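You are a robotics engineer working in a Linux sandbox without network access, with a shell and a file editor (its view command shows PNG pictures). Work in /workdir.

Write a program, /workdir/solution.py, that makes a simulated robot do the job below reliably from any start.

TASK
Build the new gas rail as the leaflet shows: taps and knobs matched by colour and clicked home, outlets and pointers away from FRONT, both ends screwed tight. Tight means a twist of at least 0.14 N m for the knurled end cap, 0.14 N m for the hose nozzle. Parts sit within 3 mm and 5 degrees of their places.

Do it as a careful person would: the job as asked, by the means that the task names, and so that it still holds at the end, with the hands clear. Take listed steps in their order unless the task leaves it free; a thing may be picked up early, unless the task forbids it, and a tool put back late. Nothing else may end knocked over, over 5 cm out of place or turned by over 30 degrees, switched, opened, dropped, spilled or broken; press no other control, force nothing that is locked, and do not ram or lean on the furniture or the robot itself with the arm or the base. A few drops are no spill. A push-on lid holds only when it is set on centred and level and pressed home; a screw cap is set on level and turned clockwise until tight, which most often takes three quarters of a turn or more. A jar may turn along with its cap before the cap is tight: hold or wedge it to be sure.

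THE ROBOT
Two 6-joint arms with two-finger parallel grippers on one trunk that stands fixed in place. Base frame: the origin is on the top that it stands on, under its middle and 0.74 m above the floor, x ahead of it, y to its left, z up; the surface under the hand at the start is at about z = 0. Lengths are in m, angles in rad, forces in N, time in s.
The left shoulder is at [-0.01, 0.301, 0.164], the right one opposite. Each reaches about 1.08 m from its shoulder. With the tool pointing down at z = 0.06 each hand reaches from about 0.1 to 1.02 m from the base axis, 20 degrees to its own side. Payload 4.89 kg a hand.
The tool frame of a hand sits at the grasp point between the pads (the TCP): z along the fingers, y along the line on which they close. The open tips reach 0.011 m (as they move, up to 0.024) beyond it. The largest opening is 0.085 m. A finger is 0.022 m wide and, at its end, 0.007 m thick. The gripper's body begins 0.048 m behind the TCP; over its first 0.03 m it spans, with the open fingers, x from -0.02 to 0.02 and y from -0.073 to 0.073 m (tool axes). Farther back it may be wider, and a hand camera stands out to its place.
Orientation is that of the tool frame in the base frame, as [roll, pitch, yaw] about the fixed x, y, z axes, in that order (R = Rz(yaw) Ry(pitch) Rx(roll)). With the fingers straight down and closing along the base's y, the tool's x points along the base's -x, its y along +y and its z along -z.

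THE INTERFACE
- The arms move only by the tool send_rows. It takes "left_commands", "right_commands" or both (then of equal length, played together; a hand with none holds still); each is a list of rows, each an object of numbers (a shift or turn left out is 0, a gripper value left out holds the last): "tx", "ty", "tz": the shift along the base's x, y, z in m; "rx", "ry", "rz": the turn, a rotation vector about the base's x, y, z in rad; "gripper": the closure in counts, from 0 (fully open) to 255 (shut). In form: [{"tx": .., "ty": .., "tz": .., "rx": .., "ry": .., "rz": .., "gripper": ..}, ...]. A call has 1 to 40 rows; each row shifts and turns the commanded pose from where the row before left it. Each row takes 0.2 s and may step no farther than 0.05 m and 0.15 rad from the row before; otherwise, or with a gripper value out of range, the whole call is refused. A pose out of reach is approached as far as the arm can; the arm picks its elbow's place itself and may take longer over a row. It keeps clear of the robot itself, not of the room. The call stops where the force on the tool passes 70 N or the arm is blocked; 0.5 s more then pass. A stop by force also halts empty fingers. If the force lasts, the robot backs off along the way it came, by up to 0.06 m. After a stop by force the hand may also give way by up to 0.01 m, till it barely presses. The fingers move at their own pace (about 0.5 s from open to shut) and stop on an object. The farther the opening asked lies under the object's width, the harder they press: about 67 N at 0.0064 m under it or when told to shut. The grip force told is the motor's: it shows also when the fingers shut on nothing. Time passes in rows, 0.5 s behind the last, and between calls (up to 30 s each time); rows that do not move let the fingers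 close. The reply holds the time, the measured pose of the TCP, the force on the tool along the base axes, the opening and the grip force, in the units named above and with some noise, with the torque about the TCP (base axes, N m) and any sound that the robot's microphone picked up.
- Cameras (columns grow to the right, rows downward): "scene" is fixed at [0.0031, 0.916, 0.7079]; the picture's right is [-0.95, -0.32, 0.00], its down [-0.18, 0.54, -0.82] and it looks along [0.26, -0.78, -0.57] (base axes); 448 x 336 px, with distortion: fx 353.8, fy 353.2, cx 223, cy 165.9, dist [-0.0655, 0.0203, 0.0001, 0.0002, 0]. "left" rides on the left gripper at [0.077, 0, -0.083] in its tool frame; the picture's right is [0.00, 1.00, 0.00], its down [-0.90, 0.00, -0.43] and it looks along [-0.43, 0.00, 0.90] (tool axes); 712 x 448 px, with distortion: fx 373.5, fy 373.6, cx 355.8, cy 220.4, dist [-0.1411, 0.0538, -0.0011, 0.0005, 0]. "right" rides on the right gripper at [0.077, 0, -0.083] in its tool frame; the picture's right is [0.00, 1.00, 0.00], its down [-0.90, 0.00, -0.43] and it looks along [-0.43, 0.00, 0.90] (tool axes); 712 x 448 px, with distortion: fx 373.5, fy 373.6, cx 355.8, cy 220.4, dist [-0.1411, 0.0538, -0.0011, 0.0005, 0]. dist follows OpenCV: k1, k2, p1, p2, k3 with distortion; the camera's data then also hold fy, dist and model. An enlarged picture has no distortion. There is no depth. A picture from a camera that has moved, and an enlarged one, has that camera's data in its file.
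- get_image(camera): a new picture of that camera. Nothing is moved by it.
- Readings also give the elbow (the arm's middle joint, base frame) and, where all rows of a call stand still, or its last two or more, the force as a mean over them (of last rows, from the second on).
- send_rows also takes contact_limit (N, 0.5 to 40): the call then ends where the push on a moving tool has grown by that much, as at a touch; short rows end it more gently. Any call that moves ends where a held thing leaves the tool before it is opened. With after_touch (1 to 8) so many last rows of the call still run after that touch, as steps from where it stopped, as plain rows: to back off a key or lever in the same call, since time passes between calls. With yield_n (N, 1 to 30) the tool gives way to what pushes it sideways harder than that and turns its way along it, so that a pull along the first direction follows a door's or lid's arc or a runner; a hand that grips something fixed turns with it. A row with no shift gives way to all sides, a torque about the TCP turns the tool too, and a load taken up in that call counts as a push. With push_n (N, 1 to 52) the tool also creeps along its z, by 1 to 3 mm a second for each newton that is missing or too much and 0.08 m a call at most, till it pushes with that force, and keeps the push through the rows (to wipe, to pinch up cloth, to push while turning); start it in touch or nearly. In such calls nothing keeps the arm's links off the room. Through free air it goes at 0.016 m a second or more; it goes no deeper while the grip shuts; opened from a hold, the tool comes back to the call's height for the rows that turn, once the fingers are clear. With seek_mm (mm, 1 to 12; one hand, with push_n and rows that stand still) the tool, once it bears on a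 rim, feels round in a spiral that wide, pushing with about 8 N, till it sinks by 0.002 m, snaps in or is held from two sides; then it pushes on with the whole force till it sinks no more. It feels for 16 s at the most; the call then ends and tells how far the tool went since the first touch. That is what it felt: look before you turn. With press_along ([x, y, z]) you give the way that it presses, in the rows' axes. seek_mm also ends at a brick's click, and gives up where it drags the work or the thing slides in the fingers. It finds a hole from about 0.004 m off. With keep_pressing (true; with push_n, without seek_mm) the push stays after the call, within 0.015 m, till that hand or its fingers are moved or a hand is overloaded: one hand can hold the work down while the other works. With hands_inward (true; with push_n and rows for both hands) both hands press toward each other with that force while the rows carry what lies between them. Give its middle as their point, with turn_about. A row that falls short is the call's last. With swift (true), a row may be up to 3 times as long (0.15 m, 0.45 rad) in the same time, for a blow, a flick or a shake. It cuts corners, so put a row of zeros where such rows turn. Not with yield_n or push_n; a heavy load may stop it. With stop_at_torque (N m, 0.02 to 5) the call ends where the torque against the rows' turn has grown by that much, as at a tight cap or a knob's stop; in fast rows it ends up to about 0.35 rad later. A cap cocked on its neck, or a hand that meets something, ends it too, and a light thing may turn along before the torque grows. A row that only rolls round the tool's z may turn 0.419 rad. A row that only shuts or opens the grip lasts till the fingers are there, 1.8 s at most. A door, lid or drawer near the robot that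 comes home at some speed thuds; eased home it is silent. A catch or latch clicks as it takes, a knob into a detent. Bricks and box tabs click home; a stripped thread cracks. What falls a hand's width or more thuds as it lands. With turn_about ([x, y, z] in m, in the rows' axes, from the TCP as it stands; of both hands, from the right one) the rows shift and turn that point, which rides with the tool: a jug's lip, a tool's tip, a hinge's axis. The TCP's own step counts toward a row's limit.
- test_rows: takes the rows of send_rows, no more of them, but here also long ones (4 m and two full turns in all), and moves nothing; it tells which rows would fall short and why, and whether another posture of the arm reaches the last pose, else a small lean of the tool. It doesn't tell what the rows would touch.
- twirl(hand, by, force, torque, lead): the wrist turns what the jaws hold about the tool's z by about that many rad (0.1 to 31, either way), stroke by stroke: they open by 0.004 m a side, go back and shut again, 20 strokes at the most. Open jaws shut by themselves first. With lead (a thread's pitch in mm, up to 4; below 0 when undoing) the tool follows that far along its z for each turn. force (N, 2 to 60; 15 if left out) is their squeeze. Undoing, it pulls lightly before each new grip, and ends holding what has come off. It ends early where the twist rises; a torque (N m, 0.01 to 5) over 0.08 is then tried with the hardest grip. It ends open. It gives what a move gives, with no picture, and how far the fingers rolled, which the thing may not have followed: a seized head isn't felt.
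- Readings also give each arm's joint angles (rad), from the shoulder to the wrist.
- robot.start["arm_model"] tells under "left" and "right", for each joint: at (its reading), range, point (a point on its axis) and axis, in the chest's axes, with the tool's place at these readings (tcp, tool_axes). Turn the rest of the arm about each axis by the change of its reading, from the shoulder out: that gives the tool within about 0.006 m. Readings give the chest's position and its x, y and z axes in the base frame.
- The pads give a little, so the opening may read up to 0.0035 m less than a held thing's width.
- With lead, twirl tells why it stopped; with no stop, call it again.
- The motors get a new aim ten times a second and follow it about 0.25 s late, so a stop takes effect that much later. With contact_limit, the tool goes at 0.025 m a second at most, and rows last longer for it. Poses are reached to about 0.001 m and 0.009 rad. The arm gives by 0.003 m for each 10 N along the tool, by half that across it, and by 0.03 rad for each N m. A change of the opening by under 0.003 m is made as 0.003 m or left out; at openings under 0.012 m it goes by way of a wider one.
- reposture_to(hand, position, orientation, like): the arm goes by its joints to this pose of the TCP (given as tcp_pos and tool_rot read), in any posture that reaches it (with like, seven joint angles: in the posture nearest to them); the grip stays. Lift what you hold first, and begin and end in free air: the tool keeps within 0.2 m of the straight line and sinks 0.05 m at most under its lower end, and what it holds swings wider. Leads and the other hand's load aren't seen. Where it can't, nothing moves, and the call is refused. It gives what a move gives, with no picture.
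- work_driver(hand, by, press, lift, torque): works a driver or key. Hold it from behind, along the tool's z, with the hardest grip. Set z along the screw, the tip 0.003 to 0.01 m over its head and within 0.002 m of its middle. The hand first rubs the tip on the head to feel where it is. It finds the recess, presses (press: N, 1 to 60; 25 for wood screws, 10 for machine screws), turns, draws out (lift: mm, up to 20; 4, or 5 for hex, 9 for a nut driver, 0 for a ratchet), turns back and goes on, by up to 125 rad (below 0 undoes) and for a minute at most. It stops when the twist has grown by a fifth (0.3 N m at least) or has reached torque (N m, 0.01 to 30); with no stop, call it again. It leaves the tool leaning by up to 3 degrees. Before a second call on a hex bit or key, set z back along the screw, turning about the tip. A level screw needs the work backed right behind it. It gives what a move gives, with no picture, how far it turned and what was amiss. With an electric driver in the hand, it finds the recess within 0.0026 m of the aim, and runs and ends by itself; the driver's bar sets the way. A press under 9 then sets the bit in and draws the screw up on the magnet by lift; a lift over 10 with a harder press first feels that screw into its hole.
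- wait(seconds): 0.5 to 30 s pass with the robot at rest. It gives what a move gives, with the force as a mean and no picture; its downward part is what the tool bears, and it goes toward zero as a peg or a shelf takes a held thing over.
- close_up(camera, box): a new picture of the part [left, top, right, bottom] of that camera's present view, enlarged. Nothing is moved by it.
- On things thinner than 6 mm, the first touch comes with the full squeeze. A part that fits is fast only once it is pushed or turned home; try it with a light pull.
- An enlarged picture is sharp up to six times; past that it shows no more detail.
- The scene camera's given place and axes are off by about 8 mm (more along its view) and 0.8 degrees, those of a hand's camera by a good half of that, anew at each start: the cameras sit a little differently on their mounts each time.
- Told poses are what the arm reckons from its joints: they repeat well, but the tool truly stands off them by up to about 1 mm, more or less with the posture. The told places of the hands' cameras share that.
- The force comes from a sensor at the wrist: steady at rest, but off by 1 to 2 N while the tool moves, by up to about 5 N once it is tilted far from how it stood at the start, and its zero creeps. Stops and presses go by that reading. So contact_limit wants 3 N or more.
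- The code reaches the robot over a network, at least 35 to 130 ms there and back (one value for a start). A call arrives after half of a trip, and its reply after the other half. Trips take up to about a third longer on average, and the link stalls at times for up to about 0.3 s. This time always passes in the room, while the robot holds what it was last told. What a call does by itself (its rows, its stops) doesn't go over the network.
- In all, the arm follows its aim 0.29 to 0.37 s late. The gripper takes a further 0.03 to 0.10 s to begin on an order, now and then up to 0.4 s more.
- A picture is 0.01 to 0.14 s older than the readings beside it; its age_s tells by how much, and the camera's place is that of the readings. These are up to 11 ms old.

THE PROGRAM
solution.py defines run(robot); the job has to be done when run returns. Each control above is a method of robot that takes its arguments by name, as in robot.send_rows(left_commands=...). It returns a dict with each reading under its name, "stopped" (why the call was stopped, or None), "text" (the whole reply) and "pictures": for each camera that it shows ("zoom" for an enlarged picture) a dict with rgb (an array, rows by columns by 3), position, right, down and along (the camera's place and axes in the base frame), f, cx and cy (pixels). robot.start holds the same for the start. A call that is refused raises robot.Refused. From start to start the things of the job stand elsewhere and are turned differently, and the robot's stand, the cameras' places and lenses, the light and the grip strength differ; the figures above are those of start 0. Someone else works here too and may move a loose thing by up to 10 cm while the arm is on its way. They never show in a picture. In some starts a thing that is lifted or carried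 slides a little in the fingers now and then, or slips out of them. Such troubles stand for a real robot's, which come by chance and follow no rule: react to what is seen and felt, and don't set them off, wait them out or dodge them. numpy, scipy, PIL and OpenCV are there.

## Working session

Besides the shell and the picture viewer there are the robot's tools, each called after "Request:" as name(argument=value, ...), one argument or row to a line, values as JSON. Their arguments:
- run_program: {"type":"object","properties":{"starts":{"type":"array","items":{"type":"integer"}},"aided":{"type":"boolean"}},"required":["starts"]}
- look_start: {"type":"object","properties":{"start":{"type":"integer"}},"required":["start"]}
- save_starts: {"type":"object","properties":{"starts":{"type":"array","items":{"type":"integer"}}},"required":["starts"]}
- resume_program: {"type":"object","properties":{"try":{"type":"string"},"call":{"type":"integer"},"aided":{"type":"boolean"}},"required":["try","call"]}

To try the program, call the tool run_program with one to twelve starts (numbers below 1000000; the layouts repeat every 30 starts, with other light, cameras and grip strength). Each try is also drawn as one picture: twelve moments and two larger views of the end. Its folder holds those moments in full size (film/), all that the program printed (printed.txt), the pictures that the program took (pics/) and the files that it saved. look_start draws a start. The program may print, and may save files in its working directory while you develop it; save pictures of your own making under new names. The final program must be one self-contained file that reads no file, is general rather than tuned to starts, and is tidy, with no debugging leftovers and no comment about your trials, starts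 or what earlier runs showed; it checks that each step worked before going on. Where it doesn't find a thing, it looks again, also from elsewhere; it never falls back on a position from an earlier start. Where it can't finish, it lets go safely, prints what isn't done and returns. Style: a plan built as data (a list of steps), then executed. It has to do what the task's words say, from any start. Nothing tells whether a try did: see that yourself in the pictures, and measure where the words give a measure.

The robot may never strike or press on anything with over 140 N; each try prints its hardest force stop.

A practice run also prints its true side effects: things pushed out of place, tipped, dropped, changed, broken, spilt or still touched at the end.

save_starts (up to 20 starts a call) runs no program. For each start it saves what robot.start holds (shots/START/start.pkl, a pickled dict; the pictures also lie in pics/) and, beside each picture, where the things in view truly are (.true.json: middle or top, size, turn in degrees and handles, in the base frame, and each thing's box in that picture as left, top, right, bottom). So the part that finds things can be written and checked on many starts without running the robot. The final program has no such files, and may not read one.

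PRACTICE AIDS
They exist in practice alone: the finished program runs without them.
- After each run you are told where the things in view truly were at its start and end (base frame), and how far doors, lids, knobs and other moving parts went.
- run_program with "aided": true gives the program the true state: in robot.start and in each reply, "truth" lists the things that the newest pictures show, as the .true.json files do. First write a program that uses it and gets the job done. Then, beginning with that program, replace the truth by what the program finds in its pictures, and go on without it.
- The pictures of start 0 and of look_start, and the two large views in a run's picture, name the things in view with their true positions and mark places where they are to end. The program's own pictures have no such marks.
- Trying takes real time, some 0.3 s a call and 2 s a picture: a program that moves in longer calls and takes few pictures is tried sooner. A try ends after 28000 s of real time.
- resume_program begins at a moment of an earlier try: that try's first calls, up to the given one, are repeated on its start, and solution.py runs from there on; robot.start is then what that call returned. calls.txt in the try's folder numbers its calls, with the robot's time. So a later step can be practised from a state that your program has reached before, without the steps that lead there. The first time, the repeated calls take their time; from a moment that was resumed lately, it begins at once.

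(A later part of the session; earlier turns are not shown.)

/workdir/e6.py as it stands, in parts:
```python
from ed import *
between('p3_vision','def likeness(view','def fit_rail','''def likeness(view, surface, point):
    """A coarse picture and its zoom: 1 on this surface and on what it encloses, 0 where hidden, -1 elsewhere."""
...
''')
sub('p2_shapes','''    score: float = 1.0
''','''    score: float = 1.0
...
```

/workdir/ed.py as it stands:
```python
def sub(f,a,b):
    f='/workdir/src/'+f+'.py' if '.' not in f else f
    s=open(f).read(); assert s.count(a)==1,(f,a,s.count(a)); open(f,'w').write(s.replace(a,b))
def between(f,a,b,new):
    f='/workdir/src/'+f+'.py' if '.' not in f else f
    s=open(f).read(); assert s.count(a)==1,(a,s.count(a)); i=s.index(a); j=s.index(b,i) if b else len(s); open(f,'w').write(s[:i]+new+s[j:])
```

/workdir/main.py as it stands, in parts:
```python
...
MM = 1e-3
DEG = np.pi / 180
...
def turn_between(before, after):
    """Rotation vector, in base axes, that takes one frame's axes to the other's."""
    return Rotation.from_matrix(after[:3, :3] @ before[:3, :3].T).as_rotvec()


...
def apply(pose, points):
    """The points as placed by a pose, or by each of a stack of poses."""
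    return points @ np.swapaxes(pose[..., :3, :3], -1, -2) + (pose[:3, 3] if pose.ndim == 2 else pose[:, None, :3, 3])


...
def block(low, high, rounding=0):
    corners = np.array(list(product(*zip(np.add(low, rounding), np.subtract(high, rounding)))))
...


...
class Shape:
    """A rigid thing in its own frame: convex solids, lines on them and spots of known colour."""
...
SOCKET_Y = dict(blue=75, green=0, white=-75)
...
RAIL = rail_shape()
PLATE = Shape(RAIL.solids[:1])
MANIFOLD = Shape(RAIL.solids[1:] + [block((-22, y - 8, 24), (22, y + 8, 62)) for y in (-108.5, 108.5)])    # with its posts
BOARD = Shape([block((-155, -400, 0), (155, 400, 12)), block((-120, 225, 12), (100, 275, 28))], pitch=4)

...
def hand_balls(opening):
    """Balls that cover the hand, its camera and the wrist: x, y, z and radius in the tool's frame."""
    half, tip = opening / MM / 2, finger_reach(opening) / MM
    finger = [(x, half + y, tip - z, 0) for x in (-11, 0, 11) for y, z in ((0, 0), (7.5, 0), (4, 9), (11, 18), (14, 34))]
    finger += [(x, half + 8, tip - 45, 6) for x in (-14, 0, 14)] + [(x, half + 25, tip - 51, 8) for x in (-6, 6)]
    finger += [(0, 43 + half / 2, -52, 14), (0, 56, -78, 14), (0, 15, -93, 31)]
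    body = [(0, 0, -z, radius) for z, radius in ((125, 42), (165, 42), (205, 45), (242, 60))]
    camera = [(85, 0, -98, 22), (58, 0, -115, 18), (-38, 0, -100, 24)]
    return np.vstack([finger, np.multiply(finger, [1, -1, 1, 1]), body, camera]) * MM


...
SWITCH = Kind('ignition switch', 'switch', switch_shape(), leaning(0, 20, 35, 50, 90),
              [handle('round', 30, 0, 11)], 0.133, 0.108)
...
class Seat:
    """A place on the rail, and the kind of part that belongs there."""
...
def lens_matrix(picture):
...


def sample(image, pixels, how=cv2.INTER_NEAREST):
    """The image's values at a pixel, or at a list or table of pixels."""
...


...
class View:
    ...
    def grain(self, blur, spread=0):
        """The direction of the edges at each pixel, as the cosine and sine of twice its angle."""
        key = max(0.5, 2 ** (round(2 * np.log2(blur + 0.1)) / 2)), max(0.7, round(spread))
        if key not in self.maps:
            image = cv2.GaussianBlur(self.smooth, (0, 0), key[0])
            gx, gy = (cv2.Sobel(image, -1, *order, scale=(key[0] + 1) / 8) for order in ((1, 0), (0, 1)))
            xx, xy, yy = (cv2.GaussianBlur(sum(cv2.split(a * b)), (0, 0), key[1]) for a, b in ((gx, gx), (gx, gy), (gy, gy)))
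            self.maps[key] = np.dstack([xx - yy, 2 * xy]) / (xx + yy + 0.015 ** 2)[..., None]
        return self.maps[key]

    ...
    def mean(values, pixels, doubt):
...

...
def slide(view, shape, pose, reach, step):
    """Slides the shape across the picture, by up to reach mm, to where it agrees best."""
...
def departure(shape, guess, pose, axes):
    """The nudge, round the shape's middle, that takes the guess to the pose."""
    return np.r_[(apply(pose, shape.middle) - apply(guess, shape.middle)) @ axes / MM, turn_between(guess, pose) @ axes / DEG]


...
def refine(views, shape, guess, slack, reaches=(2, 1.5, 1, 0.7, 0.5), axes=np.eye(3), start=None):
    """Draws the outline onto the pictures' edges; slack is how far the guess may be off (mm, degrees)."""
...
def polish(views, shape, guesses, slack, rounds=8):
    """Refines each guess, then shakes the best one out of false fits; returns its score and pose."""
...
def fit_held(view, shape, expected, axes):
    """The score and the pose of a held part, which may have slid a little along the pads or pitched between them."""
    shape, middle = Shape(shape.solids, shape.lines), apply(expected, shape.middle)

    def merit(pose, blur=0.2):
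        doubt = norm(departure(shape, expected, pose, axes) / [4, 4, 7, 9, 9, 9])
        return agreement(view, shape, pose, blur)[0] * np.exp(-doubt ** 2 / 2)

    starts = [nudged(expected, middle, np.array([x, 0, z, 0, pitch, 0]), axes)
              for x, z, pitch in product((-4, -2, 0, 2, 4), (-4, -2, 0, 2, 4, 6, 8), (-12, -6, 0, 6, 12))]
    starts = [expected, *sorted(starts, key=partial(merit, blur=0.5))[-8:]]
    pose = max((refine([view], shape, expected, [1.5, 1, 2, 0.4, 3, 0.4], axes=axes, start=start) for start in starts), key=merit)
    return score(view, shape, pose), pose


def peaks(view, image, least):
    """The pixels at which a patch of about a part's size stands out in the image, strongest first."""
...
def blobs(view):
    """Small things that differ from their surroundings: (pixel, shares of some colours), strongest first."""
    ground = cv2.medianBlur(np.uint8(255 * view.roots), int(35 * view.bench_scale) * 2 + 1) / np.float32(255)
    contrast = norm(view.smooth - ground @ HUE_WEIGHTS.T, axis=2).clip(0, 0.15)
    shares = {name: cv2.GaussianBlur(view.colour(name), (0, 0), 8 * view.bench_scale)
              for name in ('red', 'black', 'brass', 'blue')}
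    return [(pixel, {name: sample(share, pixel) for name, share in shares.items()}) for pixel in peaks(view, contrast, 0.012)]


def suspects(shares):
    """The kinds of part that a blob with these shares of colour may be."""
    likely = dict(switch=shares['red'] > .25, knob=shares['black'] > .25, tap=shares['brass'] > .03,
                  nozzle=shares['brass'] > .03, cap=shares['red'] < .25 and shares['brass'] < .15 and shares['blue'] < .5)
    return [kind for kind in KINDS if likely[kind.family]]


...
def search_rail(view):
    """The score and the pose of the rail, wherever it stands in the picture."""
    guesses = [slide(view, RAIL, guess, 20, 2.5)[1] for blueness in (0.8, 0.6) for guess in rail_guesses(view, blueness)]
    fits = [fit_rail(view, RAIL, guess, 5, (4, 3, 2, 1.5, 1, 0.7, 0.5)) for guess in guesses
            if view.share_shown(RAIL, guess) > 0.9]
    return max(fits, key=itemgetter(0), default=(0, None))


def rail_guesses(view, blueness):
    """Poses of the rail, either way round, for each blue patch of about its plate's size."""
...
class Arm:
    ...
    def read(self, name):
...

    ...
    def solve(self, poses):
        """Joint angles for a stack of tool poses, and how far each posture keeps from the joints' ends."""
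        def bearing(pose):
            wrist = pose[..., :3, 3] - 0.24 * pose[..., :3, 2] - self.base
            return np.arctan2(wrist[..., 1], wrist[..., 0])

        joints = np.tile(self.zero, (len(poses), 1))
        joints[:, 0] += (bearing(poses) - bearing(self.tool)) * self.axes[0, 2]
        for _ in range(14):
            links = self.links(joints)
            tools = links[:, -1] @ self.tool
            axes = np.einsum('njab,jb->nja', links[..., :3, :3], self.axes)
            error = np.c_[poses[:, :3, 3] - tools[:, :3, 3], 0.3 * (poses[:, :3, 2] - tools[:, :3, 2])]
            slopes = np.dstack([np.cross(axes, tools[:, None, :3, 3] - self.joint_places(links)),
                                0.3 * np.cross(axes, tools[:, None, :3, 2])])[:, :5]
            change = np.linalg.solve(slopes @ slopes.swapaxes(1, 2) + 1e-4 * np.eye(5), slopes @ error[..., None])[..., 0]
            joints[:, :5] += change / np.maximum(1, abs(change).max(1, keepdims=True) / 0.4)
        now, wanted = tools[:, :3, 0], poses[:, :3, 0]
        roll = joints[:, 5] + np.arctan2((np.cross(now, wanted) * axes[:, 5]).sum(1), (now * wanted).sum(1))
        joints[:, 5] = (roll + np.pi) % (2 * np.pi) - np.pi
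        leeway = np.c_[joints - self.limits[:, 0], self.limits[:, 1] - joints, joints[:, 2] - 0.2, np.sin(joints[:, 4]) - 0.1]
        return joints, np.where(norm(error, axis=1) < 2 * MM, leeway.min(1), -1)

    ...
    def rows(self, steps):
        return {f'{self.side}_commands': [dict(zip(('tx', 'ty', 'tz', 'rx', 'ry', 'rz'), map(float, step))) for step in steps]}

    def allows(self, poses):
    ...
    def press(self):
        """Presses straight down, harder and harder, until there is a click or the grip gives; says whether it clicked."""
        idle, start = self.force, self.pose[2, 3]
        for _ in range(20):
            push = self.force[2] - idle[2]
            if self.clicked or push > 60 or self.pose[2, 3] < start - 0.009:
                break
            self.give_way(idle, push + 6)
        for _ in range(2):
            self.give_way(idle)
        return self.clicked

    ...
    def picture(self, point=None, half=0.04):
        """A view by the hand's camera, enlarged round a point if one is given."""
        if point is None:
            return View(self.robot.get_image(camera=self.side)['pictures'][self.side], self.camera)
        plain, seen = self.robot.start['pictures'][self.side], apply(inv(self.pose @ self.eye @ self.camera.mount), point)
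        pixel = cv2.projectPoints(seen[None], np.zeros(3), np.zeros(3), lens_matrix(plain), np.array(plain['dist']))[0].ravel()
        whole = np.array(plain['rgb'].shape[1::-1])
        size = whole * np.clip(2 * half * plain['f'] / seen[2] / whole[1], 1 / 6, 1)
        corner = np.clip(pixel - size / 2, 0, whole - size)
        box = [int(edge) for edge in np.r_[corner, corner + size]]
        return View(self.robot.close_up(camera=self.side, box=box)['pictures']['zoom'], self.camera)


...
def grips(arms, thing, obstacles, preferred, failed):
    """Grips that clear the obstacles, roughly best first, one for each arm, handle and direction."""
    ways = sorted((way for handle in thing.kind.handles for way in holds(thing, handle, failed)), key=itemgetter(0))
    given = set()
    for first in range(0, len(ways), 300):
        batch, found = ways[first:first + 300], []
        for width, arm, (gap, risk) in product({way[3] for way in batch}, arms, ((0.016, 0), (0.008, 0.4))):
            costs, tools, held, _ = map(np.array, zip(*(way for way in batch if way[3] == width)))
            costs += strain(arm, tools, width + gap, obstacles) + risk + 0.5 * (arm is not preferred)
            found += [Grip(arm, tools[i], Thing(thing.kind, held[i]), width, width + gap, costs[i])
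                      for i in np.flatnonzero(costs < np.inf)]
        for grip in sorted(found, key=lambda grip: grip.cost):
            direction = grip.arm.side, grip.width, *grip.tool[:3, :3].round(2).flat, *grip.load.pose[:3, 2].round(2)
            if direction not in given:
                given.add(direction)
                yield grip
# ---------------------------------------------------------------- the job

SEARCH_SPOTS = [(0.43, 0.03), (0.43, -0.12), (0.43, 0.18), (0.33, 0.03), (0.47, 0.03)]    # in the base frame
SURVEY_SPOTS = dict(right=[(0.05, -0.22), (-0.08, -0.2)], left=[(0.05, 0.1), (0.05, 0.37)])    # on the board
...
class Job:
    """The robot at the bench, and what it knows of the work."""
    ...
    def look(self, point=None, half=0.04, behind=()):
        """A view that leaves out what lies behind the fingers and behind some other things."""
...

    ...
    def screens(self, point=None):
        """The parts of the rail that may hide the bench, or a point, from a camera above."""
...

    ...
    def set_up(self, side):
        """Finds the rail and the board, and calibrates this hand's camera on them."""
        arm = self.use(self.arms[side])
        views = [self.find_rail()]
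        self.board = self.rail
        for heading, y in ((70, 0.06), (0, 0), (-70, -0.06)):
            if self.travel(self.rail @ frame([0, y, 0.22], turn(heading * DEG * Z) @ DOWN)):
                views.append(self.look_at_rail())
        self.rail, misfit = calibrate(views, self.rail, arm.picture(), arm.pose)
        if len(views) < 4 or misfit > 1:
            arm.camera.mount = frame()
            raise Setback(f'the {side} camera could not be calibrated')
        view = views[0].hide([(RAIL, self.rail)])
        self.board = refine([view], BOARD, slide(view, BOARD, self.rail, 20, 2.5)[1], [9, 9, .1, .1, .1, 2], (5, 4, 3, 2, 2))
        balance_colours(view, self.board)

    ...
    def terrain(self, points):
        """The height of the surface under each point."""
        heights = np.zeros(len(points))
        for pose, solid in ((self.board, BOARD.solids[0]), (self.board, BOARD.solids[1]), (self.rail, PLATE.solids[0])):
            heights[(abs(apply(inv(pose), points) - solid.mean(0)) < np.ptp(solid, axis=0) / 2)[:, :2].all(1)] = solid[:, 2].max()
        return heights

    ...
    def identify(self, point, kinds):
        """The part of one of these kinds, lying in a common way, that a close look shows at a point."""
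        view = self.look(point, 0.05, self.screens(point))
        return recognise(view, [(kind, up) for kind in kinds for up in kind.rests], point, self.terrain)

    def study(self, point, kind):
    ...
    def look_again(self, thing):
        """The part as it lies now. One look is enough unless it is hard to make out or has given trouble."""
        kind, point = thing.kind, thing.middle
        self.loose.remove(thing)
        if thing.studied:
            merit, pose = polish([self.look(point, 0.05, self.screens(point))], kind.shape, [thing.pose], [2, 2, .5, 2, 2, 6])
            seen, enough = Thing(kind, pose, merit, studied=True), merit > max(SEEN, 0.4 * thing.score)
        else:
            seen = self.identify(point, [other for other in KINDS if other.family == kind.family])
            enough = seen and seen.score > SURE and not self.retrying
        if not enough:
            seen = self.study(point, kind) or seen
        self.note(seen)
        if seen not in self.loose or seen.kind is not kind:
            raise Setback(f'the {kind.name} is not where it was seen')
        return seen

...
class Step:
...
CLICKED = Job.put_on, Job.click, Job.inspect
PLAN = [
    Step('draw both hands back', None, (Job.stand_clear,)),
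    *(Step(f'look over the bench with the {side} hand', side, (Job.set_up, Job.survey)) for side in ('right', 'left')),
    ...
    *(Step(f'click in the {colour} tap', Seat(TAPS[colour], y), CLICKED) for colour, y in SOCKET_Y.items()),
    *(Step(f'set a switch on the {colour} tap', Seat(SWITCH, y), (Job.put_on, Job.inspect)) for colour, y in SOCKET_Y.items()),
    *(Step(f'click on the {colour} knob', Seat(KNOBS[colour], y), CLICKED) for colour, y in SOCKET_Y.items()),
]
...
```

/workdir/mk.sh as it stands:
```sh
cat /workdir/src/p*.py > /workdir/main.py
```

```bash
cd /workdir; python - <<'E'
from ed import *
sub('p2_shapes','''MANIFOLD = Shape(RAIL.solids[1:] + [block((-22, y - 8, 24), (22, y + 8, 62)) for y in (-108.5, 108.5)])    # with its posts
''','''POSTS = [block((-22, y - 8, 24), (22, y + 8, 62)) for y in (-108.5, 108.5)]
MANIFOLD = Shape(RAIL.solids[1:] + POSTS)
''')
sub('p2_shapes','''    finger = [(x, half + y, tip - z, 0) for x in (-11, 0, 11) for y, z in ((0, 0), (7.5, 0), (4, 9), (11, 18), (14, 34))]
''','''    profile = (0, 0), (7.5, 0), (4, 9), (11, 18), (14, 34)
    finger = [(x, half + y, tip - z, 0) for x in (-11, 0, 11) for y, z in profile]
''')
sub('p3_vision','''            xx, xy, yy = (cv2.GaussianBlur(sum(cv2.split(a * b)), (0, 0), key[1]) for a, b in ((gx, gx), (gx, gy), (gy, gy)))
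''','''            xx, xy, yy = (cv2.GaussianBlur(sum(cv2.split(term)), (0, 0), key[1])
                          for term in (gx * gx, gx * gy, gy * gy))
''')
sub('p3_vision','''    return np.r_[(apply(pose, shape.middle) - apply(guess, shape.middle)) @ axes / MM, turn_between(guess, pose) @ axes / DEG]
''','''    shift = apply(pose, shape.middle) - apply(guess, shape.middle)
    return np.r_[shift @ axes / MM, turn_between(guess, pose) @ axes / DEG]
''')
sub('p3_vision','''    pose = max((refine([view], shape, expected, [1.5, 1, 2, 0.4, 3, 0.4], axes=axes, start=start) for start in starts), key=merit)
''','''    fits = [refine([view], shape, expected, [1.5, 1, 2, 0.4, 3, 0.4], axes=axes, start=start) for start in starts]
    pose = max(fits, key=merit)
''')
sub('p3_vision','''    return [(pixel, {name: sample(share, pixel) for name, share in shares.items()}) for pixel in peaks(view, contrast, 0.012)]
''','''    return [(pixel, {name: sample(share, pixel) for name, share in shares.items()})
            for pixel in peaks(view, contrast, 0.012)]
''')
sub('p3_vision','''    likely = dict(switch=shares['red'] > .25, knob=shares['black'] > .25, tap=shares['brass'] > .03,
                  nozzle=shares['brass'] > .03, cap=shares['red'] < .25 and shares['brass'] < .15 and shares['blue'] < .5)
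''','''    red, black, brass, blue = itemgetter('red', 'black', 'brass', 'blue')(shares)
    likely = dict(switch=red > .25, knob=black > .25, tap=brass > .03, nozzle=brass > .03,
                  cap=red < .25 and brass < .15 and blue < .5)
''')
sub('p3_vision','''    guesses = [slide(view, RAIL, guess, 20, 2.5)[1] for blueness in (0.8, 0.6) for guess in rail_guesses(view, blueness)]
''','''    guesses = [slide(view, RAIL, guess, 20, 2.5)[1]
               for blueness in (0.8, 0.6) for guess in rail_guesses(view, blueness)]
''')
sub('p4_arms','''            change = np.linalg.solve(slopes @ slopes.swapaxes(1, 2) + 1e-4 * np.eye(5), slopes @ error[..., None])[..., 0]
''','''            damped = slopes @ slopes.swapaxes(1, 2) + 1e-4 * np.eye(5)
            change = np.linalg.solve(damped, slopes @ error[..., None])[..., 0]
''')
sub('p4_arms','''        leeway = np.c_[joints - self.limits[:, 0], self.limits[:, 1] - joints, joints[:, 2] - 0.2, np.sin(joints[:, 4]) - 0.1]
''','''        bends = np.c_[joints[:, 2] - 0.2, np.sin(joints[:, 4]) - 0.1]    # elbow and wrist must not straighten
        leeway = np.c_[joints - self.limits[:, 0], self.limits[:, 1] - joints, bends]
''')
sub('p4_arms','''        return {f'{self.side}_commands': [dict(zip(('tx', 'ty', 'tz', 'rx', 'ry', 'rz'), map(float, step))) for step in steps]}
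''','''        names = 'tx', 'ty', 'tz', 'rx', 'ry', 'rz'
        return {f'{self.side}_commands': [dict(zip(names, map(float, step))) for step in steps]}
''')
sub('p4_arms','''"""Presses straight down, harder and harder, until there is a click or the grip gives; says whether it clicked."""''','''"""Presses down, harder and harder, until there is a click or the grip gives; says whether it clicked."""''')
sub('p4_arms','''        plain, seen = self.robot.start['pictures'][self.side], apply(inv(self.pose @ self.eye @ self.camera.mount), point)
        pixel = cv2.projectPoints(seen[None], np.zeros(3), np.zeros(3), lens_matrix(plain), np.array(plain['dist']))[0].ravel()
''','''        plain = self.robot.start['pictures'][self.side]
        seen, lens = apply(inv(self.pose @ self.eye @ self.camera.mount), point), lens_matrix(plain)
        pixel = cv2.projectPoints(seen[None], np.zeros(3), np.zeros(3), lens, np.array(plain['dist']))[0].ravel()
''')
sub('p6_job','''        self.board = refine([view], BOARD, slide(view, BOARD, self.rail, 20, 2.5)[1], [9, 9, .1, .1, .1, 2], (5, 4, 3, 2, 2))
''','''        _, guess = slide(view, BOARD, self.rail, 20, 2.5)
        self.board = refine([view], BOARD, guess, [9, 9, .1, .1, .1, 2], (5, 4, 3, 2, 2))
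''')
sub('p6_job','''            heights[(abs(apply(inv(pose), points) - solid.mean(0)) < np.ptp(solid, axis=0) / 2)[:, :2].all(1)] = solid[:, 2].max()
''','''            within = abs(apply(inv(pose), points) - solid.mean(0)) < np.ptp(solid, axis=0) / 2
            heights[within[:, :2].all(1)] = solid[:, 2].max()
''')
sub('p6_job','''            merit, pose = polish([self.look(point, 0.05, self.screens(point))], kind.shape, [thing.pose], [2, 2, .5, 2, 2, 6])
''','''            view = self.look(point, 0.05, self.screens(point))
            merit, pose = polish([view], kind.shape, [thing.pose], [2, 2, .5, 2, 2, 6])
''')
sub('p7_plan','''    *(Step(f'set a switch on the {colour} tap', Seat(SWITCH, y), (Job.put_on, Job.inspect)) for colour, y in SOCKET_Y.items()),
''','''    *(Step(f'set a switch on the {colour} tap', Seat(SWITCH, y), SET_ON) for colour, y in SOCKET_Y.items()),
''')
sub('p7_plan','''PLAN = [
''','''SET_ON = Job.put_on, Job.inspect
PLAN = [
''')
sub('p5_grips','''                yield grip
''','''                yield grip


''')
E
sh mk.sh; awk 'length>120' main.py; python - <<'E'
import ast,re
s=open('/workdir/main.py').read(); t=ast.parse(s)
names=[n.name for n in ast.walk(t) if isinstance(n,(ast.FunctionDef,ast.ClassDef))]+[x.id for n in t.body if isinstance(n,ast.Assign) for tg in n.targets for x in ast.walk(tg) if isinstance(x,ast.Name)]+[a.asname or a.name for n in t.body if isinstance(n,(ast.Import,ast.ImportFrom)) for a in n.names]
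print([n for n in set(names) if len(re.findall(r'\b'+n+r'\b',s))<2])
for m in re.finditer(r'\n(def |class |@|# -----)',s):
    pre=s[:m.start()+1]
    if not pre.endswith('\n\n\n') and not pre.split('\n')[-2].startswith('@') and not pre.split('\n')[-3].startswith('# ---'): print(pre.count('\n')+1,m.group(1))
E
python t_plan.py 0 0 2 13 19 21 25 26 16
```

```text
['__post_init__']
15 # -----
0 5 nozzle:l c2.5 l20 s70v g16 TILT
2 6 nozzle:l c2.5 l30 s60 g16  | tap:r c1.5 l0 s0 g16  | switch:r c3.0 l0 s90 g16 TILT
13 5 nozzle:l c2.6 l20 s69 g16 TILT | cap:r c1.4 l10 s10 g16 
19 4 nozzle:l c2.8 l30 s60 g16  | cap:l c4.5 l10 s77 g8 TILT
21 12 nozzle:l c4.0 l20 s70v g16 TILT | cap:l c1.2 l20 s20 g16 UP | switch:l c1.8 l0 s0 g16  | knob:l c1.4 l0 s0 g16 
25 4 nozzle:l c3.2 l30 s60 g16  | cap:l c3.3 l3 s90 g16 LIE
26 2 nozzle:l c3.0 l30 s60 g16  | cap:l c0.8 l10 s10 g16  | knob:r c1.2 l10 s10 g16 
16 3 nozzle:r c2.6 l30 s60 g16 
```

```bash
cd /workdir; printf '\n' >> src/p0_head.py; sh mk.sh; cp solution.py stub.py; cp main.py solution.py; echo "dict()" > inject.txt; python -c "import solution; print(len(solution.PLAN))"; sed -n 1,20p solution.py
```

```text
14
"""Builds the gas rail: nozzle and end cap screwed on, then taps, ignition switches and knobs."""
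from dataclasses import dataclass
from functools import cached_property, partial
from itertools import product, tee
from operator import attrgetter, itemgetter

import cv2
import numpy as np
from numpy.linalg import inv, norm
from scipy.ndimage import binary_fill_holes
from scipy.optimize import least_squares
from scipy.spatial import ConvexHull
from scipy.spatial.transform import Rotation


# ---------------------------------------------------------------- geometry

MM = 1e-3
DEG = np.pi / 180
X, Y, Z = np.eye(3)
```

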